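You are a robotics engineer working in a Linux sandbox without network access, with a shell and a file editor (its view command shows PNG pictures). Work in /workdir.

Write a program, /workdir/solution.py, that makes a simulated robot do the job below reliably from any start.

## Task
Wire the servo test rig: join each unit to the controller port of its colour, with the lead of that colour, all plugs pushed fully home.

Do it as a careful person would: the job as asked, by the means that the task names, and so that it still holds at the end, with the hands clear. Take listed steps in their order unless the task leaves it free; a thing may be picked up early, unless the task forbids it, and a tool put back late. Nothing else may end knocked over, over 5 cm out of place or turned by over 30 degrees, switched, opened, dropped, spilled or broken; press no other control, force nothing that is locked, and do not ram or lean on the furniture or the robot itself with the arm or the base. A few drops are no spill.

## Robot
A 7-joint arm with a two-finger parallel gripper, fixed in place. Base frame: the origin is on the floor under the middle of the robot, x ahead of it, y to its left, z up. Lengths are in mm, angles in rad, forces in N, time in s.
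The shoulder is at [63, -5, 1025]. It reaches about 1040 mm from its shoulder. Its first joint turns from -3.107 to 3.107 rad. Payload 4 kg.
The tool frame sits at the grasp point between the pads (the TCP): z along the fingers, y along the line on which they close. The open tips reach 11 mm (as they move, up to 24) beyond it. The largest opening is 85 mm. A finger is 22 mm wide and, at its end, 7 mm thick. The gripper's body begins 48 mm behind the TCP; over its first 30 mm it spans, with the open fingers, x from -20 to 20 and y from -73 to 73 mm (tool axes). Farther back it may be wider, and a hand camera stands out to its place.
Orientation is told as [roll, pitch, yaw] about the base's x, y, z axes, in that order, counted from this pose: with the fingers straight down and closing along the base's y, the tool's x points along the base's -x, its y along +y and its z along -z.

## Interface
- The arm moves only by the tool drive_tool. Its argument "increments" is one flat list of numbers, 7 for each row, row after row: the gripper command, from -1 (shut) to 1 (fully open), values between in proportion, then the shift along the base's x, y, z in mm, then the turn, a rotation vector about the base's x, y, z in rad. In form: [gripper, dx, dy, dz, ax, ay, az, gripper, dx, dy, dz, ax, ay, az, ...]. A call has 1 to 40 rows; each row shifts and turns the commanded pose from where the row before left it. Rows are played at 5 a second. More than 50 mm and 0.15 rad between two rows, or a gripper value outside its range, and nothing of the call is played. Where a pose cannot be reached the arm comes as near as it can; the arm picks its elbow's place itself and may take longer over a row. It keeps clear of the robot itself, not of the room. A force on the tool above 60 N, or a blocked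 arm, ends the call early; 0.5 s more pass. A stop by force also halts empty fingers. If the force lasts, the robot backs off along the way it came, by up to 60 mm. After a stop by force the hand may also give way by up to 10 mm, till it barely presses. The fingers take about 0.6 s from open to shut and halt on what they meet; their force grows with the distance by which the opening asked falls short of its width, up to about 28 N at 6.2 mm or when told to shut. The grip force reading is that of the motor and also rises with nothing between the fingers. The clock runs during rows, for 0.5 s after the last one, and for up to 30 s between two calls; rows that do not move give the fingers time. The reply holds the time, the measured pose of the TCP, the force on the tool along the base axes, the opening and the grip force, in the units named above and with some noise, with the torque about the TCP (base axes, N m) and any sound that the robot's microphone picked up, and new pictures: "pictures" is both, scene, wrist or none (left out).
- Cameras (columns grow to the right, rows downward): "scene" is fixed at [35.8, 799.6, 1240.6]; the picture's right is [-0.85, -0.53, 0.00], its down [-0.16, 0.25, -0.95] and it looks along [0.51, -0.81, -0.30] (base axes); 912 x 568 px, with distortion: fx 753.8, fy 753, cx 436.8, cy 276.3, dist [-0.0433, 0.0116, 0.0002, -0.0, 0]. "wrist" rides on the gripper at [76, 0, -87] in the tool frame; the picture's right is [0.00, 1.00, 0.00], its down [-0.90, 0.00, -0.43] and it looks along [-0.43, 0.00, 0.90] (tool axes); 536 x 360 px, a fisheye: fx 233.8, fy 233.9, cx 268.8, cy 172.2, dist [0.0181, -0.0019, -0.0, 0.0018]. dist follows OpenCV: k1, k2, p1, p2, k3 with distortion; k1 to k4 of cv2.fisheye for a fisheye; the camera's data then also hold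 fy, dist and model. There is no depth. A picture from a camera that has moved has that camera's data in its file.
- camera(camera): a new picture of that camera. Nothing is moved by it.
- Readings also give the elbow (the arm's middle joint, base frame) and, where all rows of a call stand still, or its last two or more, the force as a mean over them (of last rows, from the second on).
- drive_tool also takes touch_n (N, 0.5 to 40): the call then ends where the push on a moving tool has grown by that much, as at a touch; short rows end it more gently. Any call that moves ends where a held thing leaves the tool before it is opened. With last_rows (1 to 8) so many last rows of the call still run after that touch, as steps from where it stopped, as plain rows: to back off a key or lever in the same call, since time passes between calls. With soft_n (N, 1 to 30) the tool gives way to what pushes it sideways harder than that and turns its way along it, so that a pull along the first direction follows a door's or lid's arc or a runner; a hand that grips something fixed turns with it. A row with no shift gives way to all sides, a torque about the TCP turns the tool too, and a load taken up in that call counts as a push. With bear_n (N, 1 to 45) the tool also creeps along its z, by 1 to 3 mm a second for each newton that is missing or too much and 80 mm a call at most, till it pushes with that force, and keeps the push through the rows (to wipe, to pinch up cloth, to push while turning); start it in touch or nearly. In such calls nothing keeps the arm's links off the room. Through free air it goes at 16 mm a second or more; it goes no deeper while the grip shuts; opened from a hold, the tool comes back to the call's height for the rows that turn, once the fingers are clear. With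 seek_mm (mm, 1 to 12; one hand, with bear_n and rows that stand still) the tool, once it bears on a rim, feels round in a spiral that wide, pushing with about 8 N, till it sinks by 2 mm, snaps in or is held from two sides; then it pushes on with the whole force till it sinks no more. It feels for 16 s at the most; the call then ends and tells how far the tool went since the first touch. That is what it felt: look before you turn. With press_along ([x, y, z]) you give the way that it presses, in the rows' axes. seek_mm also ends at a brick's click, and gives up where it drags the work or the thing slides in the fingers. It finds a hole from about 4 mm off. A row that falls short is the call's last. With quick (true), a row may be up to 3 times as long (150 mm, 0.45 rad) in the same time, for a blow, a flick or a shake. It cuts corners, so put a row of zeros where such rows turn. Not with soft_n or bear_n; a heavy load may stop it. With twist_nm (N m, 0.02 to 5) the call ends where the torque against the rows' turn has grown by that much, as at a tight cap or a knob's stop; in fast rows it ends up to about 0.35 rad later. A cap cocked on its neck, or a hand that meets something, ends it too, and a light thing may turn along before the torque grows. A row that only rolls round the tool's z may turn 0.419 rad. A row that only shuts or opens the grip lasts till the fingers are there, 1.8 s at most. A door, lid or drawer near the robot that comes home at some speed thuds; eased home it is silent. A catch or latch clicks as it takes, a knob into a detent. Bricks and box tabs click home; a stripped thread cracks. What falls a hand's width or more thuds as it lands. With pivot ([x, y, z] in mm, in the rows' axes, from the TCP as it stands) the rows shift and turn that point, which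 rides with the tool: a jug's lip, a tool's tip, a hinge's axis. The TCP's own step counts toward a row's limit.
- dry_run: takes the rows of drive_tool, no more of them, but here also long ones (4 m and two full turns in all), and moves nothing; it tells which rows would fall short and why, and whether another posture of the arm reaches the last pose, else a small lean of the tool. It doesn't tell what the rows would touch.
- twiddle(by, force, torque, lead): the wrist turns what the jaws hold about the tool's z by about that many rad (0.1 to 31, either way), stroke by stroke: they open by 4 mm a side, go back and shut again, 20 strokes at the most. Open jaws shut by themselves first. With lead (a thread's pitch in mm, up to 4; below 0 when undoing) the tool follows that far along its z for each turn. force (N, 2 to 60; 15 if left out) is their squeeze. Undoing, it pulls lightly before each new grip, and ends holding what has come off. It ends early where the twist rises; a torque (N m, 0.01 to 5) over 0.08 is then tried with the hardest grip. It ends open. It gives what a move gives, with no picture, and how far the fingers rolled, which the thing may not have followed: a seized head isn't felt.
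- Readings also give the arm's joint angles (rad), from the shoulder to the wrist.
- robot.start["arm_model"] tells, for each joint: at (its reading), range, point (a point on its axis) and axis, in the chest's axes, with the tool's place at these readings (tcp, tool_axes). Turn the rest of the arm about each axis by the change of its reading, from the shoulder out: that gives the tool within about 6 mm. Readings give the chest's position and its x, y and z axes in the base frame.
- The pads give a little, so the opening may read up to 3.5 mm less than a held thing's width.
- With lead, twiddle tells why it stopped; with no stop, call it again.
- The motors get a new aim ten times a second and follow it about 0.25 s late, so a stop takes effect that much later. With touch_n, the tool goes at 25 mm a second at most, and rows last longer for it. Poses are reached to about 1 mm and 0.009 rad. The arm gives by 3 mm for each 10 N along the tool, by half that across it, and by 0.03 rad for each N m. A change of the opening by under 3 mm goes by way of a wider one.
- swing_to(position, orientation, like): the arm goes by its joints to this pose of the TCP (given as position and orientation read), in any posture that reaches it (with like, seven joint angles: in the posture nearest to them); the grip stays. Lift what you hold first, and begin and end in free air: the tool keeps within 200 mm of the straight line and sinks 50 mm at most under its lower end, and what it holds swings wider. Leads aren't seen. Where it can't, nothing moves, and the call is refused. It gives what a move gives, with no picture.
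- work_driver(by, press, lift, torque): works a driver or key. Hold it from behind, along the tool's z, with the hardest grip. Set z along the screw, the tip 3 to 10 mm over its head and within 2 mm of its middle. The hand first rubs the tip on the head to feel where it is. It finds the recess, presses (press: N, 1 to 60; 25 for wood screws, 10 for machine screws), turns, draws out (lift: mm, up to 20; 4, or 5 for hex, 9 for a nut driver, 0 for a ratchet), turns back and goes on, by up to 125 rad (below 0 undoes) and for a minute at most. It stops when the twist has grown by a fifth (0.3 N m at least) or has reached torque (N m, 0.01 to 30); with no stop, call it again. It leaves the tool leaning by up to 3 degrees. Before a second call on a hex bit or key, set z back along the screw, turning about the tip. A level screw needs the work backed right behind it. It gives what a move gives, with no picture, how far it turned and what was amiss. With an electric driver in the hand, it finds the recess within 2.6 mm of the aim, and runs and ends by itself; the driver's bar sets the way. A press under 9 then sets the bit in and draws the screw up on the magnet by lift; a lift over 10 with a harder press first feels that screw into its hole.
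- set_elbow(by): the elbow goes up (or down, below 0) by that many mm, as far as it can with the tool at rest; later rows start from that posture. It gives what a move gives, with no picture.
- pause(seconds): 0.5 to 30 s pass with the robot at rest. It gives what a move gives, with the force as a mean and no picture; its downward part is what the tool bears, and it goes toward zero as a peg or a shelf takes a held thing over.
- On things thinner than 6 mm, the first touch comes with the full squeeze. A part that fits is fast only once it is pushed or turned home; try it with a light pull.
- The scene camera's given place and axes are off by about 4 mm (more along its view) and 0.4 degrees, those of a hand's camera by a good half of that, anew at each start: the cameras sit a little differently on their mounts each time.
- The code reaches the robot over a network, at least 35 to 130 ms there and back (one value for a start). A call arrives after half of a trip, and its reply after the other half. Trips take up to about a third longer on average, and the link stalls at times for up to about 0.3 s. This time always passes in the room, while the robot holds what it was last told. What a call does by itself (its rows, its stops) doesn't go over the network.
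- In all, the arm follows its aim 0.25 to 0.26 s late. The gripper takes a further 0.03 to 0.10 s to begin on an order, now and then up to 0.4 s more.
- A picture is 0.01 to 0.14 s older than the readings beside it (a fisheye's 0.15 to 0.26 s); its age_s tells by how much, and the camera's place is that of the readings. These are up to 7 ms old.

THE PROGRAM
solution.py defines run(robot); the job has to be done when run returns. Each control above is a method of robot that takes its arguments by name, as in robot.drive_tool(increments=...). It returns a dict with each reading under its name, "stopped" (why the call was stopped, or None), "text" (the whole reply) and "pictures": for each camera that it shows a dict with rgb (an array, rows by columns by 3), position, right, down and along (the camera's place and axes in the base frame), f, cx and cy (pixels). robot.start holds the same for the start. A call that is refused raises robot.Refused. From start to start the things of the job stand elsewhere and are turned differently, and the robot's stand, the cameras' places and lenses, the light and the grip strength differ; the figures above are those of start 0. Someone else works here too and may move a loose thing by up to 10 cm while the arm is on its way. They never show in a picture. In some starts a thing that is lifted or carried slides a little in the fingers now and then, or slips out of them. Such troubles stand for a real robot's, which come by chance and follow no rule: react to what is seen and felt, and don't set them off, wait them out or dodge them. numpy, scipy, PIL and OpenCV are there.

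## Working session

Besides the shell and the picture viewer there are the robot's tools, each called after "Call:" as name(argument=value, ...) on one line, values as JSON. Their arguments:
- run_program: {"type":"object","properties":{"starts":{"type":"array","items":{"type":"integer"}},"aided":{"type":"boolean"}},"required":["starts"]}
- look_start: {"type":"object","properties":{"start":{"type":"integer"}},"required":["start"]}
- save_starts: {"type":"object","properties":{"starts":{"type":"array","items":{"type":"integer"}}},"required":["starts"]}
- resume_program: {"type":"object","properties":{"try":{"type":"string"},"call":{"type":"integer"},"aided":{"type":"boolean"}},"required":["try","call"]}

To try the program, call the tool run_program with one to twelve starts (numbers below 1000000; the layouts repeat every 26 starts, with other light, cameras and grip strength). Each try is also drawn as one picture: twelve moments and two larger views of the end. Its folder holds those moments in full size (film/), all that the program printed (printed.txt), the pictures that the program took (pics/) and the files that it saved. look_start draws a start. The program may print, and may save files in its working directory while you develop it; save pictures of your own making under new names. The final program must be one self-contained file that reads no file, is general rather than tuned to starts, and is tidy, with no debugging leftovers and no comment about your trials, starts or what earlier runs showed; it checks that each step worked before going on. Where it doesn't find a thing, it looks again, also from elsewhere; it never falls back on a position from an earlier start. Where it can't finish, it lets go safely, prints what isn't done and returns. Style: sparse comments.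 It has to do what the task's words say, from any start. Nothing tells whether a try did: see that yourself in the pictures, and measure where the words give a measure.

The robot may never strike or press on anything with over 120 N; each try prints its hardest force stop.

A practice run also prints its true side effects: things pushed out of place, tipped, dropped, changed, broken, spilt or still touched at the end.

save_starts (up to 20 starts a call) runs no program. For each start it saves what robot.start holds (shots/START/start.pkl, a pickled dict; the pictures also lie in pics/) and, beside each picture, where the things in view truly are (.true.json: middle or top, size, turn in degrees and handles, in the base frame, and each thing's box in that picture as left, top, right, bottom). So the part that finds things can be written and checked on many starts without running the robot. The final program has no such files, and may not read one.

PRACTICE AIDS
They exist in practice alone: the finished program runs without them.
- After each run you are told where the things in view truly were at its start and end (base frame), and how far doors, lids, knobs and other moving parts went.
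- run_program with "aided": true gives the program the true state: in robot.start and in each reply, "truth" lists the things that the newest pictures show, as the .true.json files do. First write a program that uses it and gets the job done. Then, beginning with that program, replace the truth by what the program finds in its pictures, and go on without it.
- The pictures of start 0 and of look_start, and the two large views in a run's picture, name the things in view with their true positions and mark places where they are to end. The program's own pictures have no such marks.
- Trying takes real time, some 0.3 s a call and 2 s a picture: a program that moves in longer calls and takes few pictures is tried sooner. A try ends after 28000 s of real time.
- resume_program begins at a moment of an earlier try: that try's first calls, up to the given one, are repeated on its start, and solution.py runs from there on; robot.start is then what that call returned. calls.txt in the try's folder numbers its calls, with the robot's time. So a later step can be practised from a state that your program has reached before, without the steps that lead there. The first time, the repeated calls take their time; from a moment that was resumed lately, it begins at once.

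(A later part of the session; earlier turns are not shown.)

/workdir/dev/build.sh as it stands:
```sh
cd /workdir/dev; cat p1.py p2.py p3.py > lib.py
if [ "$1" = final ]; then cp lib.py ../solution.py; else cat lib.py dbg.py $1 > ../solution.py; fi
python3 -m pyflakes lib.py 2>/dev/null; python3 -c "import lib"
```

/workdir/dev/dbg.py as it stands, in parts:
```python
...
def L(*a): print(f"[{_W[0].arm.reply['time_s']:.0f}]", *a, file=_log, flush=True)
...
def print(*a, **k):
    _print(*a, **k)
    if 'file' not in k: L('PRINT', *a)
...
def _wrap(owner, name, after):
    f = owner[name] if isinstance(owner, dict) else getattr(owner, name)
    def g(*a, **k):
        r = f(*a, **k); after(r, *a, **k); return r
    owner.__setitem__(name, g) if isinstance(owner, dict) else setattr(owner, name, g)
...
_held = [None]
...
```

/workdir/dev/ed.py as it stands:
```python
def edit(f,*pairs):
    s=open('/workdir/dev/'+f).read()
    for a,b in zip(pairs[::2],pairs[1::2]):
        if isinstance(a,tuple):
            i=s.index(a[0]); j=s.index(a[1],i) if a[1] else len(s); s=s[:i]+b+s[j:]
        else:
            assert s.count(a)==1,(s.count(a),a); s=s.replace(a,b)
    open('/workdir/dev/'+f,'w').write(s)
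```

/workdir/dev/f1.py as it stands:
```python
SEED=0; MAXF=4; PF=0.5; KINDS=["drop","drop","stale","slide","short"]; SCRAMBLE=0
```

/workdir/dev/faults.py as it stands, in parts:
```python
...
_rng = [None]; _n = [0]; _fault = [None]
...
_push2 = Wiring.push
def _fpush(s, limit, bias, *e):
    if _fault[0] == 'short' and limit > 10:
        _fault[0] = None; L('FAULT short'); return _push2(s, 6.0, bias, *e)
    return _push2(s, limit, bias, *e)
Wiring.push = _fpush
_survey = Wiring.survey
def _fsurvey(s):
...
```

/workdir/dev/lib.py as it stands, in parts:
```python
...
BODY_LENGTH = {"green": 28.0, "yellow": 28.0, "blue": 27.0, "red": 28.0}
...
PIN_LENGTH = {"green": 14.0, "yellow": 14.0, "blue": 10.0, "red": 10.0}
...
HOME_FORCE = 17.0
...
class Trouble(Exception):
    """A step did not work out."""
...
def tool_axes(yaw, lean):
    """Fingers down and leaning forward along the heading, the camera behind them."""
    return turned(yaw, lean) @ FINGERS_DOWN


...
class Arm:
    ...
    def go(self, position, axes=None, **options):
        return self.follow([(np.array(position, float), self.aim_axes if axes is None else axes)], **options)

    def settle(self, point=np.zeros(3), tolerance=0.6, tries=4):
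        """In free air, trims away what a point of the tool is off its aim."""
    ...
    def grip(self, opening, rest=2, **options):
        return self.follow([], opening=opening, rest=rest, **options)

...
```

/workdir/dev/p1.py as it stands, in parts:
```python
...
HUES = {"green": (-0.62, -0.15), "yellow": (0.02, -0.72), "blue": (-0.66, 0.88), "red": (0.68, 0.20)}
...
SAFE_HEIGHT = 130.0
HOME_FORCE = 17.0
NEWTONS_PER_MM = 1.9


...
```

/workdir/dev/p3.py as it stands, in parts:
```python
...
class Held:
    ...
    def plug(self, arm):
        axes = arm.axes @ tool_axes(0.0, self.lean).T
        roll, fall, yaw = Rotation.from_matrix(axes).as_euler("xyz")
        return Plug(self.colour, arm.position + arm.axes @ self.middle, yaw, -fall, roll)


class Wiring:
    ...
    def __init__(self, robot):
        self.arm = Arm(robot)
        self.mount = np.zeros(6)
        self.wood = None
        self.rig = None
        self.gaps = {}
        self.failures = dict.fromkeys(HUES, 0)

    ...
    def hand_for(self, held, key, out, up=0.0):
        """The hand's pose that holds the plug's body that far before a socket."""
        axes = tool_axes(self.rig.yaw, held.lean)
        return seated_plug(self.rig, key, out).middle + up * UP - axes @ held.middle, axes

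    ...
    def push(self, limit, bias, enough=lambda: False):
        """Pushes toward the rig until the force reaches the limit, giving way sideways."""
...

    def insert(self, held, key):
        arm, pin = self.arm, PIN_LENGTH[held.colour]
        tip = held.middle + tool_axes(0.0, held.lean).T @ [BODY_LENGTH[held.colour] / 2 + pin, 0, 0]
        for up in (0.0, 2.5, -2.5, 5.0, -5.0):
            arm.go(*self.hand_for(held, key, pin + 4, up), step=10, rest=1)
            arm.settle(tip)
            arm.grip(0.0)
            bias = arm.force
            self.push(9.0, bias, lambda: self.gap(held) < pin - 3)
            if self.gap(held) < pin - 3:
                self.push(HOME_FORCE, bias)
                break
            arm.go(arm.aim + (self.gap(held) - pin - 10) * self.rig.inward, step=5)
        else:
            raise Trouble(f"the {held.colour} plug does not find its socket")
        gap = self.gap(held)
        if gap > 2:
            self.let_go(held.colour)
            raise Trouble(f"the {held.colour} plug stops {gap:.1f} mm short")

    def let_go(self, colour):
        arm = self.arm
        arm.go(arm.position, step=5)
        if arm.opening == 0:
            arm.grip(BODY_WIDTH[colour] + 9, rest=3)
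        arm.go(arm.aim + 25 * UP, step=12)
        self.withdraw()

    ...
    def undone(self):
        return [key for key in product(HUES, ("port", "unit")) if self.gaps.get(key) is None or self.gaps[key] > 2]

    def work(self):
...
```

Call:
run_program(starts=[100005,100006,200021,200034,200051,200100,200035,200031], aided=true)

```text
start 100005: the program ran to its end; ended at 456 s after 231 calls; force stops 0; side effects: none; picture: runs/017_start100005/film.png
truly, at the start (base frame, mm): green lead middle [552.0, 255.0, 853.0]; green plug middle [534.0, 403.0, 856.0], turned 6.0 degrees; green plug middle [567.0, 107.0, 856.0], turned 6.0 degrees; yellow lead middle [492.0, 282.0, 853.0]; yellow plug middle [485.0, 431.0, 856.0], turned 3.0 degrees; yellow plug middle [500.0, 133.0, 856.0], turned 3.0 degrees; blue lead middle [496.0, -126.0, 853.0]; blue plug middle [510.0, 20.0, 856.0], turned -5.0 degrees; blue plug middle [483.0, -272.0, 856.0], turned -5.0 degrees; red lead middle [576.0, -125.0, 853.0]; red plug middle [578.0, 22.0, 856.0], turned -1.0 degrees; red plug middle [575.0, -272.0, 856.0], turned -1.0 degrees
truly, at the end (base frame, mm): green lead middle [534.0, 189.0, 869.0]; green plug middle [602.0, 280.0, 880.0], turned -90.0 degrees; green plug middle [602.0, 103.0, 880.0], turned 90.0 degrees; yellow lead middle [525.0, 119.0, 869.0]; yellow plug middle [602.0, 188.0, 880.0], turned -90.0 degrees; yellow plug middle [602.0, 61.0, 880.0], turned 90.0 degrees; blue lead middle [524.0, -39.0, 871.0]; blue plug middle [600.0, 19.0, 880.0], turned -90.0 degrees; blue plug middle [599.0, -108.0, 880.0], turned 90.0 degrees; red lead middle [534.0, -108.0, 871.0]; red plug middle [600.0, -23.0, 880.0], turned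 -90.0 degrees; red plug middle [600.0, -200.0, 880.0], turned 90.0 degrees
truly, parts that move: wire cutters handle turns from 0 (shut) to 22 (open) degrees: -0 at the start, -0 to -0 on the way, -0 at the end
All four leads are plugged in.

start 100006: the program ran to its end; ended at 594 s after 293 calls; force stops 0; side effects: none; picture: runs/017_start100006/film.png
truly, at the start (base frame, mm): green lead middle [664.0, 115.0, 853.0]; green plug middle [653.0, 264.0, 856.0], turned 4.0 degrees; green plug middle [673.0, -33.0, 856.0], turned 4.0 degrees; yellow lead middle [611.0, 155.0, 853.0]; yellow plug middle [596.0, 303.0, 856.0], turned 6.0 degrees; yellow plug middle [627.0, 7.0, 856.0], turned 6.0 degrees; blue lead middle [605.0, -303.0, 853.0]; blue plug middle [606.0, -156.0, 856.0], turned 0.0 degrees; blue plug middle [605.0, -449.0, 856.0], turned 0.0 degrees; red lead middle [640.0, -238.0, 853.0]; red plug middle [640.0, -92.0, 856.0], turned 0.0 degrees; red plug middle [640.0, -385.0, 856.0], turned 0.0 degrees
truly, at the end (base frame, mm): green lead middle [635.0, 89.0, 869.0]; green plug middle [702.0, 180.0, 880.0], turned -90.0 degrees; green plug middle [702.0, 3.0, 880.0], turned 90.0 degrees; yellow lead middle [625.0, 19.0, 869.0]; yellow plug middle [702.0, 88.0, 880.0], turned -90.0 degrees; yellow plug middle [702.0, -39.0, 880.0], turned 90.0 degrees; blue lead middle [624.0, -140.0, 871.0]; blue plug middle [699.0, -81.0, 880.0], turned -90.0 degrees; blue plug middle [699.0, -208.0, 880.0], turned 90.0 degrees; red lead middle [634.0, -209.0, 871.0]; red plug middle [700.0, -123.0, 880.0], turned -90.0 degrees; red plug middle [700.0, -300.0, 880.0], turned 90.0 degrees; wire cutters middle [903.0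, 152.0, 855.0], turned -21.0 degrees; wire cutters handle middle [902.0, 184.0, 856.0], turned to -0.0 degrees (shut 0.0, open 22.0); camera tripod middle [1055.0, 161.0, 1115.0], turned -39.0 degrees
truly, parts that move: wire cutters handle turns from 0 (shut) to 22 (open) degrees: -0 at the start, -0 to -0 on the way, -0 at the end
moving the green plug into the open
moving the red plug into the open
moving the blue plug into the open
moving the blue plug into the open
All four leads are plugged in.

start 200021: the program ran to its end; ended at 447 s after 225 calls; force stops 0; side effects: none; picture: runs/017_start200021/film.png
truly, at the start (base frame, mm): green lead middle [612.0, 206.0, 853.0]; green plug middle [617.0, 355.0, 856.0], turned -2.0 degrees; green plug middle [606.0, 57.0, 856.0], turned -2.0 degrees; yellow lead middle [552.0, 260.0, 853.0]; yellow plug middle [579.0, 407.0, 856.0], turned -10.0 degrees; yellow plug middle [526.0, 113.0, 856.0], turned -10.0 degrees; blue lead middle [556.0, -185.0, 853.0]; blue plug middle [557.0, -38.0, 856.0], turned -1.0 degrees; blue plug middle [554.0, -331.0, 856.0], turned -1.0 degrees; red lead middle [632.0, -177.0, 853.0]; red plug middle [609.0, -32.0, 856.0], turned 9.0 degrees; red plug middle [656.0, -321.0, 856.0], turned 9.0 degrees
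truly, at the end (base frame, mm): green lead middle [584.0, 188.0, 871.0]; green plug middle [652.0, 280.0, 880.0], turned -90.0 degrees; green plug middle [652.0, 103.0, 880.0], turned 90.0 degrees; yellow lead middle [575.0, 119.0, 870.0]; yellow plug middle [652.0, 188.0, 880.0], turned -90.0 degrees; yellow plug middle [652.0, 61.0, 880.0], turned 90.0 degrees; blue lead middle [575.0, -40.0, 868.0]; blue plug middle [650.0, 19.0, 880.0], turned -90.0 degrees; blue plug middle [649.0, -108.0, 880.0], turned 90.0 degrees; red lead middle [585.0, -109.0, 868.0]; red plug middle [650.0, -23.0, 880.0], turned -90.0 degrees; red plug middle [650.0, -200.0, 880.0], turned 90.0 degrees
truly, parts that move: wire cutters handle turns from 0 (shut) to 22 (open) degrees: -0 at the start, -0 to -0 on the way, -0 at the end
All four leads are plugged in.

start 200034: the program ran to its end; ended at 446 s after 220 calls; force stops 0; side effects: none; picture: runs/017_start200034/film.png
truly, at the start (base frame, mm): green lead middle [643.0, 198.0, 853.0]; green plug middle [653.0, 347.0, 856.0], turned -4.0 degrees; green plug middle [631.0, 50.0, 856.0], turned -4.0 degrees; yellow lead middle [585.0, 202.0, 853.0]; yellow plug middle [577.0, 351.0, 856.0], turned 3.0 degrees; yellow plug middle [593.0, 54.0, 856.0], turned 3.0 degrees; blue lead middle [593.0, -190.0, 853.0]; blue plug middle [588.0, -44.0, 856.0], turned 2.0 degrees; blue plug middle [598.0, -337.0, 856.0], turned 2.0 degrees; red lead middle [641.0, -216.0, 853.0]; red plug middle [631.0, -70.0, 856.0], turned 4.0 degrees; red plug middle [652.0, -362.0, 856.0], turned 4.0 degrees
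truly, at the end (base frame, mm): green lead middle [634.0, 139.0, 871.0]; green plug middle [702.0, 230.0, 880.0], turned -90.0 degrees; green plug middle [702.0, 53.0, 880.0], turned 90.0 degrees; yellow lead middle [625.0, 69.0, 870.0]; yellow plug middle [702.0, 138.0, 880.0], turned -90.0 degrees; yellow plug middle [702.0, 11.0, 880.0], turned 90.0 degrees; blue lead middle [624.0, -90.0, 871.0]; blue plug middle [700.0, -31.0, 880.0], turned -90.0 degrees; blue plug middle [699.0, -158.0, 880.0], turned 90.0 degrees; red lead middle [634.0, -159.0, 871.0]; red plug middle [700.0, -73.0, 880.0], turned -90.0 degrees; red plug middle [700.0, -250.0, 880.0], turned 90.0 degrees; wire cutters middle [903.0, 202.0, 855.0], turned -21.0 degrees; wire cutters handle middle [902.0, 234.0, 856.0], turned to -0.0 degrees (shut 0.0, open 22.0); camera tripod middle [1055.0, 212.0, 1115.0], turned -39.0 degrees
truly, parts that move: wire cutters handle turns from 0 (shut) to 22 (open) degrees: -0 at the start, -0 to -0 on the way, -0 at the end
All four leads are plugged in.

start 200051: the program ran to its end; ended at 454 s after 225 calls; force stops 0; side effects: none; picture: runs/017_start200051/film.png
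truly, at the start (base frame, mm): green lead middle [613.0, 275.0, 853.0]; green plug middle [603.0, 424.0, 856.0], turned 4.0 degrees; green plug middle [622.0, 126.0, 856.0], turned 4.0 degrees; yellow lead middle [542.0, 304.0, 853.0]; yellow plug middle [552.0, 453.0, 856.0], turned -4.0 degrees; yellow plug middle [534.0, 155.0, 856.0], turned -4.0 degrees; blue lead middle [537.0, -154.0, 853.0]; blue plug middle [537.0, -8.0, 856.0], turned 0.0 degrees; blue plug middle [538.0, -301.0, 856.0], turned 0.0 degrees; red lead middle [588.0, -145.0, 853.0]; red plug middle [572.0, 1.0, 856.0], turned 6.0 degrees; red plug middle [604.0, -291.0, 856.0], turned 6.0 degrees
truly, at the end (base frame, mm): green lead middle [584.0, 238.0, 871.0]; green plug middle [652.0, 330.0, 880.0], turned -90.0 degrees; green plug middle [652.0, 153.0, 880.0], turned 90.0 degrees; yellow lead middle [575.0, 169.0, 870.0]; yellow plug middle [652.0, 238.0, 880.0], turned -90.0 degrees; yellow plug middle [652.0, 111.0, 880.0], turned 90.0 degrees; blue lead middle [574.0, 10.0, 870.0]; blue plug middle [650.0, 69.0, 880.0], turned -90.0 degrees; blue plug middle [649.0, -58.0, 880.0], turned 90.0 degrees; red lead middle [584.0, -59.0, 870.0]; red plug middle [650.0, 27.0, 880.0], turned -90.0 degrees; red plug middle [650.0, -150.0, 880.0], turned 90.0 degrees; wire cutters middle [853.0, 302.0, 855.0], turned -21.0 degrees; wire cutters handle middle [852.0, 334.0, 856.0], turned to -0.0 degrees (shut 0.0, open 22.0); camera tripod middle [1005.0, 311.0, 1115.0], turned -39.0 degrees
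truly, parts that move: wire cutters handle turns from 0 (shut) to 22 (open) degrees: -0 at the start, -0 to -0 on the way, -0 at the end
All four leads are plugged in.

start 200100: the program ran to its end; ended at 453 s after 211 calls; force stops 0; side effects: none; picture: runs/017_start200100/film.png
truly, at the start (base frame, mm): green lead middle [642.0, 118.0, 853.0]; green plug middle [643.0, 267.0, 856.0], turned -1.0 degrees; green plug middle [640.0, -31.0, 856.0], turned -1.0 degrees; yellow lead middle [578.0, 128.0, 853.0]; yellow plug middle [573.0, 277.0, 856.0], turned 2.0 degrees; yellow plug middle [585.0, -21.0, 856.0], turned 2.0 degrees; blue lead middle [583.0, -267.0, 853.0]; blue plug middle [585.0, -121.0, 856.0], turned -1.0 degrees; blue plug middle [580.0, -414.0, 856.0], turned -1.0 degrees; red lead middle [660.0, -281.0, 853.0]; red plug middle [675.0, -135.0, 856.0], turned -5.0 degrees; red plug middle [647.0, -427.0, 856.0], turned -5.0 degrees
truly, at the end (base frame, mm): green lead middle [634.0, 88.0, 871.0]; green plug middle [702.0, 180.0, 880.0], turned -90.0 degrees; green plug middle [702.0, 3.0, 880.0], turned 90.0 degrees; yellow lead middle [624.0, 19.0, 870.0]; yellow plug middle [702.0, 88.0, 880.0], turned -90.0 degrees; yellow plug middle [702.0, -39.0, 880.0], turned 90.0 degrees; blue lead middle [625.0, -140.0, 869.0]; blue plug middle [699.0, -81.0, 880.0], turned -90.0 degrees; blue plug middle [699.0, -208.0, 880.0], turned 90.0 degrees; red lead middle [634.0, -209.0, 870.0]; red plug middle [700.0, -123.0, 880.0], turned -90.0 degrees; red plug middle [700.0, -300.0, 880.0], turned 90.0 degrees; wire cutters middle [903.0, 152.0, 855.0], turned -21.0 degrees; wire cutters handle middle [902.0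, 184.0, 856.0], turned to -0.0 degrees (shut 0.0, open 22.0); camera tripod middle [1055.0, 161.0, 1115.0], turned -39.0 degrees
truly, parts that move: wire cutters handle turns from 0 (shut) to 22 (open) degrees: -0 at the start, -0 to -0 on the way, -0 at the end
All four leads are plugged in.

start 200035: the program ran to its end; ended at 449 s after 220 calls; force stops 0; side effects: none; picture: runs/017_start200035/film.png
truly, at the start (base frame, mm): green lead middle [651.0, 124.0, 853.0]; green plug middle [634.0, 271.0, 856.0], turned 7.0 degrees; green plug middle [668.0, -25.0, 856.0], turned 7.0 degrees; yellow lead middle [597.0, 81.0, 853.0]; yellow plug middle [584.0, 230.0, 856.0], turned 5.0 degrees; yellow plug middle [611.0, -67.0, 856.0], turned 5.0 degrees; blue lead middle [611.0, -309.0, 853.0]; blue plug middle [611.0, -163.0, 856.0], turned 0.0 degrees; blue plug middle [611.0, -456.0, 856.0], turned 0.0 degrees; red lead middle [665.0, -288.0, 853.0]; red plug middle [655.0, -142.0, 856.0], turned 4.0 degrees; red plug middle [675.0, -434.0, 856.0], turned 4.0 degrees
truly, at the end (base frame, mm): green lead middle [634.0, 88.0, 871.0]; green plug middle [702.0, 180.0, 880.0], turned -90.0 degrees; green plug middle [702.0, 3.0, 880.0], turned 90.0 degrees; yellow lead middle [625.0, 19.0, 870.0]; yellow plug middle [702.0, 88.0, 880.0], turned -90.0 degrees; yellow plug middle [702.0, -39.0, 880.0], turned 90.0 degrees; blue lead middle [625.0, -140.0, 869.0]; blue plug middle [699.0, -81.0, 880.0], turned -90.0 degrees; blue plug middle [700.0, -208.0, 880.0], turned 90.0 degrees; red lead middle [635.0, -209.0, 869.0]; red plug middle [700.0, -123.0, 880.0], turned -90.0 degrees; red plug middle [700.0, -300.0,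 880.0], turned 90.0 degrees; wire cutters middle [903.0, 152.0, 855.0], turned -21.0 degrees; wire cutters handle middle [902.0, 184.0, 856.0], turned to -0.0 degrees (shut 0.0, open 22.0); camera tripod middle [1055.0, 162.0, 1115.0], turned -39.0 degrees
truly, parts that move: wire cutters handle turns from 0 (shut) to 22 (open) degrees: -0 at the start, -0 to -0 on the way, -0 at the end
All four leads are plugged in.

start 200031: the program ran to its end; ended at 541 s after 281 calls; force stops 0; side effects: none; picture: runs/017_start200031/film.png
truly, at the start (base frame, mm): green lead middle [681.0, 210.0, 853.0]; green plug middle [709.0, 356.0, 856.0], turned -11.0 degrees; green plug middle [652.0, 64.0, 856.0], turned -11.0 degrees; yellow lead middle [602.0, 223.0, 853.0]; yellow plug middle [614.0, 372.0, 856.0], turned -4.0 degrees; yellow plug middle [592.0, 75.0, 856.0], turned -4.0 degrees; blue lead middle [594.0, -202.0, 853.0]; blue plug middle [608.0, -56.0, 856.0], turned -5.0 degrees; blue plug middle [581.0, -348.0, 856.0], turned -5.0 degrees; red lead middle [685.0, -153.0, 853.0]; red plug middle [686.0, -6.0, 856.0], turned 0.0 degrees; red plug middle [685.0, -299.0, 856.0], turned 0.0 degrees
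truly, at the end (base frame, mm): green lead middle [635.0, 139.0, 868.0]; green plug middle [702.0, 230.0, 880.0], turned -90.0 degrees; green plug middle [702.0, 53.0, 880.0], turned 90.0 degrees; yellow lead middle [625.0, 69.0, 869.0]; yellow plug middle [702.0, 138.0, 880.0], turned -90.0 degrees; yellow plug middle [702.0, 11.0, 880.0], turned 90.0 degrees; blue lead middle [624.0, -89.0, 870.0]; blue plug middle [699.0, -31.0, 880.0], turned -90.0 degrees; blue plug middle [699.0, -158.0, 880.0], turned 90.0 degrees; red lead middle [634.0, -159.0, 870.0]; red plug middle [700.0, -73.0, 880.0], turned -90.0 degrees; red plug middle [700.0, -250.0, 880.0], turned 90.0 degrees
truly, parts that move: wire cutters handle turns from 0 (shut) to 22 (open) degrees: -0 at the start, -0 to -0 on the way, -0 at the end
the blue plug does not find its socket
All four leads are plugged in.
```

```bash
cd /workdir; grep -B12 -A14 "does not find" runs/017_start200031/log.txt | cut -c1-220; cat > dev/st.py <<'E'
import re,glob,sys,numpy as np
for f in sum((sorted(glob.glob(f'/workdir/runs/{k}_*/log.txt')) for k in sys.argv[1:]),[]):
    s=open(f).read()
    sc=re.findall(r'controller \[.*?\] ([\d.]+)',s)
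    hm=[float(x) for x in re.findall(r'misfit (?:np.float64\()?([\d.]+)',s)]
    im=[float(x) for l in s.splitlines() if 'inspect' in l for x in re.findall(r' m([\d.]+)',l)]
    g=[float(x) for l in s.splitlines() if 'LOOK' in l for x in re.findall(r"'\w\w': (-?[\d.]+)",l)]
    miss=0
    for m in re.finditer(r"push \('(\w+)', '(\w+)'\) (.*) yz",s):
        tr=m.group(3).split()
        if tr and float(tr[-1].split(':')[0])>(11 if m.group(1) in('green','yellow') else 7): miss+=1
    print(f.split('/')[-2],'scores',sc,'held',max(hm,default=0),'insp',max(im,default=0),'gaps',min(g,default=0),max(g,default=0),'miss',miss,'tows',s.count('PRINT moving'),'looks',s.count('LOOK'))
E
python3 dev/st.py 017
```

```text
[302]   grasp b[-246.   136.     6.5] y-90 r0 m0.00 open 28.0 lean 0.0 room 24.0 back 0 roll 0.00 at [-2.   0.  19.5]
[310] inspect b[-246.   136.     6.5] y-90 r0 m0.00 -> [('b[-244.3  135.8    6.8] y-92 r0 m0.15', 'err [ 1.5 -0.7  1.2] yaw 0 tilt 90'), ('b[-244.1  136.4    6.5] y-93 r-0 m0.12', 'err [ 1.3 -1.4  0.8] yaw -1 tilt 90')]
[310]   grasp b[-244.1  136.4    6.5] y-93 r-0 m0.12 open 28.0 lean 0.0 room 22.8 back 0 roll 0.00 at [-2.   0.  19.5]
[318]   closed 17.1 [-0.7  0.5  0.8]
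[318]   held [-2.4  0.  20.3] off -0.9 misfit 0.14 err [ 1.3 -0.1 -0.2] yaw 1 tilt 90 w 17.1 F [0.2 0.2 0.7] z 877.1
[323]   held [-1.5  0.  20.3] off 1.2 misfit 0.22 err [ 0.4  0.1 -0.1] yaw 0 tilt 90 w 17.1 F [ 0.1 -0.1 -0.7] z 901.2
[330]   push ('blue', 'unit') 9.1:0,0,0 8.5:-7,1,0 8.5:-10,2,1 yz [-1.4  1. ]
[340]   push ('blue', 'unit') 9.0:-0,0,0 8.4:-8,1,2 8.4:-9,0,1 yz [0.5 2.4]
[347]   push ('blue', 'unit') 9.4:-0,0,-0 8.2:-8,1,2 yz [-0.8 -2. ]
[358]   push ('blue', 'unit') 9.5:-0,-0,0 8.3:-6,1,1 8.2:-10,1,2 yz [-0.2  4.5]
[366]   push ('blue', 'unit') 10.7:-0,0,-0 8.1:-7,0,1 8.1:-9,0,-0 yz [-0.3 -5.2]
[374]   STOP stopped in row 6: the force on the tool changed by as much as was asked; the commanded pose now lies on the row's line, as far along as the tool got None [ 575.8 -253.2  877.5] [0.2 0.5 0.6]
[379] PRINT the blue plug does not find its socket
[391] LOOK gaps {'yp': -0.6, 'bp': -0.6, 'rp': -1.2, 'yu': 0.2, 'ru': -0.6} q [0.66, 0.99, 0.82, 0.61, 2.49, -1.6, -0.22]
[391]    loose g(366,4,80) g(76,60,-100) b(-244,137,-90)
[391]   grasp b[-244.   137.     6.5] y-90 r0 m0.00 open 28.0 lean 0.0 room 23.0 back 0 roll 0.00 at [-2.   0.  19.5]
[400] inspect b[-244.   137.     6.5] y-90 r0 m0.00 -> [('b[-242.9  137.4    7.4] y-93 r0 m0.17', 'err [ 1.1 -0.2  1.7] yaw 0 tilt 90'), ('b[-242.9  138.1    6.5] y-93 r-0 m0.11', 'err [ 1.1 -1.   0.8] yaw 0 tilt 90')]
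[400]   grasp b[-242.9  138.1    6.5] y-93 r-0 m0.11 open 28.0 lean 0.0 room 24.0 back 0 roll 0.00 at [-2.   0.  19.5]
[407]   closed 17.2 [0.5 0.6 0.7]
[407]   held [-2.5 -0.  20.2] off -0.5 misfit 0.13 err [ 1.1 -0.5 -0.2] yaw 0 tilt 90 w 17.2 F [ 0.   0.  -0.1] z 877.0
[413]   held [-2.   0.  20.2] off -0.1 misfit 0.19 err [ 1.1  0.3 -0.2] yaw 1 tilt 90 w 17.2 F [-0.2 -0.3 -0.3] z 902.0
[419]   push ('blue', 'unit') 9.0:-2,0,-0 6.8:-6,2,-0 yz [ 1.2 -0.1]
[424]   push ('blue', 'unit') 3.3:-12,2,2 1.3:-9,2,0 0.6:-18,3,2 yz [ 1.5 -0.1]
[438] LOOK gaps {'yp': -0.1, 'bp': 0.4, 'rp': -0.5, 'yu': 0.0, 'bu': 0.3, 'ru': -0.4} q [0.7, 1.0, 0.79, 0.56, 2.52, -1.61, -0.3]
[438]    loose g(366,4,80) g(76,60,-100)
[438]   grasp g[76.  60.   6.5] y-100 r0 m0.00 open 24.0 lean 0.0 room 9.0 back 0 roll 0.00 at [-2.   0.  19.5]
[445] inspect g[76.  60.   6.5] y-100 r0 m0.00 -> [('g[77.6 60.7  7.3] y-101 r0 m0.11', 'err [ 0.6 -0.2  1.6] yaw 0 tilt 90'), ('g[77.8 60.9  6.5] y-101 r-0 m0.06', 'err [ 0.4 -0.5  0.8] yaw -0 tilt 90')]
017_start100005 scores ['0.66', '0.68'] held 0.19 insp 0.19 gaps -1.1 0.7 miss 0 tows 0 looks 9
017_start100006 scores ['0.75', '0.78'] held 0.19 insp 0.2 gaps -1.5 0.9 miss 0 tows 4 looks 13
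017_start200021 scores ['0.67', '0.79'] held 0.19 insp 0.18 gaps -1.4 0.5 miss 0 tows 0 looks 9
017_start200031 scores ['0.81', '0.83'] held 0.22 insp 0.18 gaps -1.2 0.5 miss 5 tows 0 looks 10
017_start200034 scores ['0.76', '0.81'] held 0.19 insp 0.19 gaps -1.4 0.6 miss 0 tows 0 looks 9
017_start200035 scores ['0.78', '0.82'] held 0.19 insp 0.17 gaps -1.3 0.4 miss 0 tows 0 looks 9
017_start200051 scores ['0.68', '0.72'] held 0.18 insp 0.19 gaps -1.2 0.5 miss 0 tows 0 looks 9
017_start200100 scores ['0.79', '0.82'] held 0.18 insp 0.19 gaps -0.6 0.8 miss 0 tows 0 looks 9
```

```bash
cd /workdir/dev; cp p3.py p3_zsearch.py; python3 - <<'E'
from ed import edit
edit('p3.py',
('''    def insert(self, held, key):''','''    def let_go'''),
'''    def insert(self, held, key):
        arm, pin = self.arm, PIN_LENGTH[held.colour]
        tip = held.middle + tool_axes(0.0, held.lean).T @ [BODY_LENGTH[held.colour] / 2 + pin, 0, 0]
        arm.go(*self.hand_for(held, key, pin + 7), step=10, rest=3)
        bias = arm.force
        arm.go(*self.hand_for(held, key, pin + 2.5), rest=1)
        arm.settle(tip)
        self.push(9.0, bias, lambda: self.gap(held) < pin - 3)
        if self.gap(held) >= pin - 3:
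            arm.grip(0.0, bear_n=9, seek_mm=6, press_along=self.rig.inward.tolist())
            arm.aim, arm.aim_axes = arm.position, arm.axes
        if self.gap(held) >= pin - 3:
            arm.go(arm.position - (pin + 6) * self.rig.inward, step=5)
            raise Trouble(f"the {held.colour} plug does not find its socket")
        self.push(HOME_FORCE, bias)
        gap = self.gap(held)
        if gap > 2:
            self.let_go(held.colour)
            raise Trouble(f"the {held.colour} plug stops {gap:.1f} mm short")

''')
edit('faults.py','_survey = Wiring.survey','''_insert = Wiring.insert
def _fins(s, held, key):
    if _fault[0] == 'aim':
        r = _rng[0]; a = r.uniform(0, 7); by = r.uniform(2, 4.5) * np.array([0, np.cos(a), np.sin(a)])
        held.middle += by; L('FAULT aim', key, by)
    return _insert(s, held, key)
Wiring.insert = _fins
_survey = Wiring.survey''')
open('dbg.py','a').write('''_wrap(Arm, 'grip', lambda r, s, *a, **k: 'seek_mm' in k and L('  SEEK', r, s.force, round(_W[0].gap(_held[0][0]), 1), (_held[0][0].plug(s).middle - _W[0].rig.sockets[_held[0][1]])[1:], repr(s.reply['text'][:420])))
''')
E
echo 'SEED=0; MAXF=9; PF=1; KINDS=["aim"]; SCRAMBLE=0' > f1.py; sh build.sh "faults.py f1.py"
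```

```text
(no output)
```

Call:
run_program(starts=[200031,18], aided=true)

```text
start 200031: the program ran to its end; ended at 530 s after 240 calls; force stops 0; side effects: none; picture: runs/018_start200031/film.png
truly, at the start (base frame, mm): green lead middle [681.0, 210.0, 853.0]; green plug middle [709.0, 356.0, 856.0], turned -11.0 degrees; green plug middle [652.0, 64.0, 856.0], turned -11.0 degrees; yellow lead middle [602.0, 223.0, 853.0]; yellow plug middle [614.0, 372.0, 856.0], turned -4.0 degrees; yellow plug middle [592.0, 75.0, 856.0], turned -4.0 degrees; blue lead middle [594.0, -202.0, 853.0]; blue plug middle [608.0, -56.0, 856.0], turned -5.0 degrees; blue plug middle [581.0, -348.0, 856.0], turned -5.0 degrees; red lead middle [685.0, -153.0, 853.0]; red plug middle [686.0, -6.0, 856.0], turned 0.0 degrees; red plug middle [685.0, -299.0, 856.0], turned 0.0 degrees
truly, at the end (base frame, mm): green lead middle [634.0, 139.0, 869.0]; green plug middle [702.0, 230.0, 880.0], turned -89.0 degrees; green plug middle [702.0, 53.0, 880.0], turned 90.0 degrees; yellow lead middle [625.0, 69.0, 869.0]; yellow plug middle [702.0, 138.0, 880.0], turned -90.0 degrees; yellow plug middle [702.0, 11.0, 880.0], turned 90.0 degrees; blue lead middle [624.0, -90.0, 871.0]; blue plug middle [699.0, -31.0, 880.0], turned -90.0 degrees; blue plug middle [700.0, -158.0, 880.0], turned 90.0 degrees; red lead middle [634.0, -159.0, 871.0]; red plug middle [700.0, -73.0, 880.0], turned -90.0 degrees; red plug middle [700.0, -250.0, 880.0], turned 90.0 degrees
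truly, parts that move: wire cutters handle turns from 0 (shut) to 22 (open) degrees: -0 at the start, -0 to -0 on the way, -0 at the end
All four leads are plugged in.

start 18: the program ran to its end; ended at 498 s after 229 calls; force stops 0; side effects: none; picture: runs/018_start18/film.png
truly, at the start (base frame, mm): green lead middle [585.0, 268.0, 853.0]; green plug middle [592.0, 417.0, 856.0], turned -3.0 degrees; green plug middle [576.0, 119.0, 856.0], turned -3.0 degrees; yellow lead middle [530.0, 287.0, 853.0]; yellow plug middle [533.0, 436.0, 856.0], turned -1.0 degrees; yellow plug middle [527.0, 138.0, 856.0], turned -1.0 degrees; blue lead middle [487.0, -127.0, 853.0]; blue plug middle [478.0, 19.0, 856.0], turned 4.0 degrees; blue plug middle [497.0, -274.0, 856.0], turned 4.0 degrees; red lead middle [578.0, -163.0, 853.0]; red plug middle [583.0, -17.0, 856.0], turned -2.0 degrees; red plug middle [574.0, -310.0, 856.0], turned -2.0 degrees
truly, at the end (base frame, mm): green lead middle [535.0, 189.0, 869.0]; green plug middle [602.0, 280.0, 880.0], turned -90.0 degrees; green plug middle [602.0, 103.0, 880.0], turned 90.0 degrees; yellow lead middle [525.0, 119.0, 869.0]; yellow plug middle [602.0, 188.0, 880.0], turned -90.0 degrees; yellow plug middle [602.0, 61.0, 880.0], turned 90.0 degrees; blue lead middle [524.0, -40.0, 871.0]; blue plug middle [599.0, 19.0, 880.0], turned -90.0 degrees; blue plug middle [599.0, -108.0, 880.0], turned 90.0 degrees; red lead middle [534.0, -108.0, 871.0]; red plug middle [600.0, -23.0, 881.0], turned -91.0 degrees; red plug middle [600.0, -200.0, 880.0], turned 90.0 degrees; wire cutters middle [803.0, 252.0, 855.0], turned -21.0 degrees; wire cutters handle middle [802.0, 284.0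, 856.0], turned to -0.0 degrees (shut 0.0, open 22.0); camera tripod middle [955.0, 261.0, 1115.0], turned -39.0 degrees
truly, parts that move: wire cutters handle turns from 0 (shut) to 22 (open) degrees: -0 at the start, -0 to -0 on the way, -0 at the end
All four leads are plugged in.
```

```bash
cd /workdir; for f in runs/018_*/log.txt; do grep -E "FAULT|push|SEEK|PRINT" $f | cut -c1-330; grep LOOK $f | tail -1; done
```

```text
[82] FAULT aim ('red', 'port') [ 0.  -1.6  3.8]
[89]   push ('red', 'port') 9.7:-4,0,1 9.6:-8,0,2 yz [ 1.  -0.2]
[99]   SEEK False [-7.6 -0.7  0.1] 5.0 [-1.4 -2.9] "time_s: 98.9\nposition: [594.5, -22.1, 902.5]\norientation: [-0.026, 0.024, -0.012]\nforce: [-0.3, 0.2, -0.3]\nmean force: [-7.57, -0.69, 0.14]\ntorque: [0.0, 0.0, 0.02]\ngripper_width: 12.7\ngrip_force: 35.9\njoint angles: [0.433, 0.791, 0.871, 1.389, 2.566, -1.251, 0.464]\nel
[103]   push ('red', 'port') 5.1:-8,0,2 1.0:-10,0,3 0.9:-16,0,3 yz [-1.7 -2.7]
[139] FAULT aim ('blue', 'port') [ 0.  -1.4  3.1]
[146]   push ('blue', 'port') 9.4:-3,-0,0 9.1:-9,0,2 yz [-0.5 -0.8]
[158]   SEEK False [-7.9 -0.4  0.3] 2.7 [-1.6 -2.8] "time_s: 157.6\nposition: [595.5, 18.8, 900.0]\norientation: [0.002, 0.017, 0.002]\nforce: [-0.5, 0.8, -0.6]\nmean force: [-7.91, -0.43, 0.31]\ntorque: [0.01, 0.03, 0.03]\ngripper_width: 16.8\ngrip_force: 35.7\njoint angles: [0.513, 0.806, 0.913, 1.4, 2.503, -1.264, 0.452]\nelb
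[162]   push ('blue', 'port') 2.4:-9,0,2 0.6:-14,0,3 0.6:-18,-1,3 yz [-1.6 -2.6]
[200] FAULT aim ('blue', 'unit') [ 0.  -0.7 -2.6]
[208]   push ('blue', 'unit') 8.1:-2,-1,1 6.3:-7,-0,4 yz [-0.3  2.1]
[212]   push ('blue', 'unit') 3.9:-11,0,5 -0.3:-9,0,3 -0.4:-18,1,5 yz [-0.5  2.3]
[248] FAULT aim ('yellow', 'port') [ 0.  -1.2 -3.3]
[257]   push ('yellow', 'port') 14.8:-5,-1,1 14.8:-8,-0,1 yz [-0.5 -0.8]
[265]   SEEK False [-7.3  0.3  0.4] 5.8 [-1.4  3. ] "time_s: 265.1\nposition: [591.7, 60.9, 899.1]\norientation: [0.002, 0.014, 0.004]\nforce: [-1.2, 0.2, 0.1]\nmean force: [-7.35, 0.3, 0.44]\ntorque: [-0.02, 0.02, 0.01]\ngripper_width: 12.8\ngrip_force: 35.9\njoint angles: [0.497, 0.74, 0.702, 1.403, 2.653, -1.189, 0.267]\nelbo
[270]   push ('yellow', 'port') 5.7:-11,1,3 1.8:-9,-0,2 1.0:-15,-0,2 0.9:-19,-1,1 yz [-1.6  3.5]
[306] FAULT aim ('yellow', 'unit') [0.  3.7 1.6]
[315]   push ('yellow', 'unit') 14.9:-7,0,2 14.7:-9,-0,1 yz [ 0.1 -0.4]
[322]   SEEK False [-7.2  0.1 -0.3] 5.7 [ 3.5 -1.5] "time_s: 321.6\nposition: [591.9, 187.9, 900.0]\norientation: [-0.002, 0.009, 0.0]\nforce: [0.1, -1.1, 0.2]\nmean force: [-7.25, 0.12, -0.31]\ntorque: [-0.01, 0.03, -0.03]\ngripper_width: 12.8\ngrip_force: 35.6\njoint angles: [0.763, 0.845, 0.864, 1.285, 2.512, -1.297, 0.099]\n
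[327]   push ('yellow', 'unit') 5.4:-11,-2,2 1.9:-9,-1,2 1.0:-14,-0,2 1.0:-18,-2,3 yz [ 3.7 -1.3]
[364] FAULT aim ('green', 'port') [ 0.   3.  -0.3]
[370]   push ('green', 'port') 13.8:-4,-0,0 13.7:-9,-1,1 yz [-0.2 -0.4]
[375]   SEEK False [-6.9  0.1  0.5] 5.1 [2.7 0.1] "time_s: 374.9\nposition: [591.1, 102.7, 900.4]\norientation: [0.005, 0.005, 0.009]\nforce: [-1.1, 1.2, -0.1]\nmean force: [-6.92, 0.11, 0.5]\ntorque: [0.01, 0.06, 0.0]\ngripper_width: 12.8\ngrip_force: 35.4\njoint angles: [0.689, 0.829, 0.974, 1.396, 2.447, -1.283, 0.339]\nelbow
[381]   push ('green', 'port') 4.8:-10,0,2 0.9:-9,0,2 0.2:-16,-1,4 0.2:-20,-2,3 yz [2.6 0.5]
[419] FAULT aim ('green', 'unit') [ 0.  -1.6 -1.3]
[426]   push ('green', 'unit') 13.1:-3,-1,2 10.0:-5,-2,2 yz [-1.7  0.7]
[432]   push ('green', 'unit') 5.9:-6,-3,4 4.3:-12,-2,5 0.5:-9,-1,2 0.1:-17,-3,2 yz [-1.8  1.2]
[465] FAULT aim ('red', 'unit') [0.  2.2 0.9]
[474]   push ('red', 'unit') 8.8:-2,1,-0 6.3:-6,4,0 yz [ 2.1 -0.6]
[478]   push ('red', 'unit') 4.5:-11,3,1 0.4:-10,3,1 0.4:-17,4,2 yz [ 2.1 -0.5]
[493] PRINT All four leads are plugged in.
[493] LOOK gaps {'gp': -0.7, 'yp': 0.3, 'bp': 0.2, 'rp': -0.8, 'gu': -0.6, 'yu': 0.2, 'bu': 0.4, 'ru': -0.5} q [1.0, 0.86, 0.98, 1.01, 2.48, -1.46, -0.22]
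[83] FAULT aim ('red', 'port') [ 0.   2.7 -2.7]
[89]   push ('red', 'port') 8.4:-4,1,2 8.1:-10,2,3 yz [0.9 1.4]
[104]   SEEK False [-7.6 -0.1  0.4] -0.7 [3.8 2.2] "time_s: 104.2\nposition: [697.8, -71.4, 900.0]\norientation: [-0.07, 0.012, -0.005]\nforce: [-0.7, 0.2, 1.1]\nmean force: [-7.62, -0.05, 0.39]\ntorque: [0.04, -0.04, 0.0]\ngripper_width: 12.9\ngrip_force: 23.4\njoint angles: [0.223, 1.019, 0.874, 0.885, 2.496, -1.463, 0.405]\ne
[108]   push ('red', 'port') -1.4:-9,0,2 -1.5:-16,1,4 -2.4:-19,1,2 yz [3.6 1.8]
[147] FAULT aim ('red', 'unit') [ 0.  -2.6 -1.5]
[156]   push ('red', 'unit') 8.7:-1,0,0 6.7:-4,-0,3 yz [-1.5  1.3]
[162]   push ('red', 'unit') 3.9:-12,1,5 0.8:-10,-0,3 -0.5:-13,1,2 -0.7:-18,2,2 yz [-1.9  1.9]
[197] FAULT aim ('blue', 'port') [ 0.  -1.2 -2.2]
[206]   push ('blue', 'port') 8.3:-5,1,0 8.2:-7,-0,0 8.2:-10,-0,1 yz [ 0.8 -0.4]
[223]   SEEK True [-7.8  0.2 -0.5] 2.7 [-0.7  3.6] "time_s: 223.0\nposition: [694.0, -31.4, 900.9]\norientation: [0.005, 0.011, 0.012]\nforce: [-8.0, 4.9, -5.8]\nmean force: [-7.81, 0.21, -0.46]\ntorque: [0.12, 0.26, 0.07]\ngripper_width: 17.0\ngrip_force: 23.7\njoint angles: [0.243, 0.991, 0.819, 0.913, 2.478, -1.464, 0.391]\ne
[227]   push ('blue', 'port') 0.8:-11,4,-6 -0.8:-16,3,-3 -1.0:-21,3,-1 yz [-0.7  3.6]
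[267] FAULT aim ('yellow', 'port') [ 0.  -4.1 -1.7]
[276]   push ('yellow', 'port') 14.2:-3,-0,0 13.8:-11,0,3 yz [-0.2 -1. ]
[284]   SEEK False [-7.3  0.3  0.1] 5.3 [-3.2  1.6] "time_s: 283.9\nposition: [692.7, 11.3, 901.3]\norientation: [-0.005, -0.016, -0.004]\nforce: [-0.7, 0.3, -0.6]\nmean force: [-7.28, 0.33, 0.14]\ntorque: [-0.01, 0.02, -0.01]\ngripper_width: 12.9\ngrip_force: 23.6\njoint angles: [0.319, 0.955, 0.773, 0.974, 2.525, -1.395, 0.302
[288]   push ('yellow', 'port') 5.1:-10,-1,2 0.3:-10,0,2 0.1:-17,1,4 yz [-3.4  1.9]
[325] FAULT aim ('yellow', 'unit') [ 0.  -2.  -0.5]
[332]   push ('yellow', 'unit') 11.8:-2,-2,1 10.1:-3,-2,-0 yz [-1.1  0.5]
[338]   push ('yellow', 'unit') 6.1:-6,-2,1 1.2:-9,-1,2 -0.1:-16,-2,3 -0.2:-18,-1,2 yz [-1.2  0.7]
[376] FAULT aim ('blue', 'unit') [0.  2.6 1.4]
[386]   push ('blue', 'unit') 8.8:-0,-0,-0 7.9:-10,2,2 yz [-0.8 -0.5]
[403]   SEEK True [-7.9 -0.1  0.5] 2.8 [ 3.8 -1.4] "time_s: 402.7\nposition: [694.7, -157.9, 900.4]\norientation: [0.003, 0.011, -0.005]\nforce: [-9.9, -1.4, 0.8]\nmean force: [-7.87, -0.15, 0.47]\ntorque: [-0.01, 0.19, 0.0]\ngripper_width: 17.3\ngrip_force: 24.3\njoint angles: [0.005, 1.038, 0.798, 0.785, 2.478, -1.515, 0.52]\n
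[407]   push ('blue', 'unit') -0.9:-10,-0,2 -1.1:-16,1,0 -1.1:-20,2,3 yz [ 4.1 -1.5]
[445] FAULT aim ('green', 'port') [0.  0.5 4.2]
[452]   push ('green', 'port') 13.6:-4,1,-0 10.2:-3,2,-4 yz [ 1.2 -4.2]
[458]   push ('green', 'port') 5.8:-6,2,-2 1.9:-9,1,-0 -0.0:-13,0,-0 -0.2:-19,-0,1 yz [ 1.3 -4.1]
[495] FAULT aim ('green', 'unit') [ 0.   2.  -0.5]
[502]   push ('green', 'unit') 13.3:-4,-1,0 13.2:-8,-1,2 yz [-0.4  0.5]
[505]   SEEK False [-5.8  0.   0.6] 4.5 [2.  0.6] "time_s: 505.3\nposition: [692.3, 229.0, 901.1]\norientation: [0.023, -0.004, 0.023]\nforce: [-0.7, -0.3, 0.0]\nmean force: [-5.84, 0.02, 0.6]\ntorque: [0.0, 0.03, 0.06]\ngripper_width: 13.1\ngrip_force: 23.9\njoint angles: [0.565, 1.075, 0.819, 0.698, 2.421, -1.545, -0.052]\nelb
[510]   push ('green', 'unit') 4.0:-11,-0,2 -0.4:-9,-2,2 -0.4:-16,-1,2 yz [2.  0.8]
[524] PRINT All four leads are plugged in.
[524] LOOK gaps {'gp': -0.5, 'yp': -0.3, 'bp': -0.2, 'rp': -1.0, 'gu': -0.5, 'yu': 0.4, 'bu': -0.5, 'ru': -1.7} q [-0.3, 1.02, 0.81, 0.52, 2.4, -1.66, 0.67]
```

```bash
cd /workdir/dev; python3 - <<'E'
from ed import edit
edit('p3.py',
('''        self.push(9.0, bias, lambda: self.gap(held) < pin - 3)''','''    def let_go'''),
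'''
        def entered():
            return self.gap(held) < pin - 3

        self.push(9.0, bias, entered)
        for feel_round in (False, True):
            if feel_round:
                arm.grip(0.0, bear_n=9, seek_mm=6, press_along=self.rig.inward.tolist())
                arm.aim, arm.aim_axes = arm.position, arm.axes
            if entered():
                self.push(HOME_FORCE, bias)
            if self.gap(held) < 3.5:
                return
        arm.go(arm.position - (pin + 8) * self.rig.inward, step=5)
        raise Trouble(f"the {held.colour} plug does not go into its socket")

''')
edit('faults.py',"""    if _fault[0] == 'short' and limit > 10:
        _fault[0] = None; L('FAULT short'); return _push2(s, 6.0, bias, *e)""","""    if _fault[0] == 'short' and limit > 10:
        _fault[0] = None; L('FAULT short'); _push2(s, 6.0, bias, *e); _held[0][0].middle += tool_axes(0.0, _held[0][0].lean).T @ [6, 0, 0]; return""")
import re,glob,numpy as np
G={}
for f in sum((glob.glob(f'/workdir/runs/{k}_*/log.txt') for k in ('017','018','010','011')),[]):
    for l in open(f):
        if 'LOOK' in l:
            for k,x in re.findall(r"'(\w\w)': (-?[\d.]+)",l): G.setdefault(k,[]).append(float(x))
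for k,v in sorted(G.items()):
    v=np.array(v); h=v[v<2]; print(k,len(h),h.mean().round(2),h.std().round(2),np.sort(h)[-3:],v[v>=2])
E
grep -A8 "stops 2.5" ../runs/011_start100008/log.txt | cut -c1-200 | head -4; grep -B5 "stops 2.5" ../runs/011_start100008/log.txt | cut -c1-200
```

```text
bp 196 -0.06 0.37 [0.9 0.9 1. ] []
bu 137 0.14 0.32 [1.  1.1 1.1] []
gp 185 -0.88 0.34 [-0.1 -0.1 -0.1] [5.3]
gu 111 -0.91 0.4 [0.1 0.3 0.3] []
rp 203 -0.91 0.3 [-0.2 -0.  -0. ] []
ru 82 -0.75 0.41 [-0.   0.1  0.4] []
yp 216 -0.12 0.4 [0.7 1.1 1.2] [3.6 5.7]
yu 156 0.08 0.33 [0.8 0.9 1. ] [6.1 5.6]
[410] PRINT the yellow plug stops 2.5 mm short
[422] LOOK gaps {'gp': -0.4, 'yp': -0.1, 'bp': 0.4, 'gu': -0.2, 'yu': 0.4} q [0.03, 0.72, 1.1, 1.38, 2.41, -1.38, 1.08]
[422]    loose b(-251,102,-80) r(-344,14,-90) r(-51,32,90)
[422]   grasp b[-251.   102.     6.5] y-80 r0 m0.00 open 28.0 lean 0.0 room 35.3 back 0 roll 0.00 at [-2.   0.  19.5]
[383]   closed 12.8 [-0.2 -0.5  0.3]
[383]   held [-2.4 -0.  19.8] off -0.3 misfit 0.11 err [-0.5 -0.1 -0.6] yaw 0 tilt 91 w 12.8 F [-0.1  0.  -0.1] z 876.2
[388]   held [-2.1  0.  19.8] off -0.8 misfit 0.15 err [-0.4  0.   0.1] yaw -0 tilt 91 w 12.8 F [ 0.1 -0.  -0.4] z 899.9
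[397]   push ('yellow', 'unit') 14.8:-2,-0,-1 10.6:-3,-2,-1 yz [ 0.1 -1. ]
[403]   push ('yellow', 'unit') 8.0:-8,-0,0 3.0:-9,-1,0 2.5:-16,-2,2 2.5:-18,-1,3 yz [ 0.  -0.4]
[410] PRINT the yellow plug stops 2.5 mm short
```

```bash
cd /workdir/dev; python3 - <<'E'
from ed import edit
edit('p1.py','HOME_FORCE = 17.0\n','HOME_FORCE = 17.0\nHOME_GAP = 1.6\n')
edit('p3.py','''        return [key for key in product(HUES, ("port", "unit")) if self.gaps.get(key) is None or self.gaps[key] > 2]
''','''        return [key for key, gap in self.gaps.items() if gap is None or gap > HOME_GAP]
''','self.gaps = {}','self.gaps = dict.fromkeys(product(HUES, ("port", "unit")))')
E
echo 'SEED=1; MAXF=3; PF=0.35; KINDS=["drop","drop","drop","slide","short"]; SCRAMBLE=3' > f1.py; sh build.sh "faults.py f1.py"
```

```text
(no output)
```

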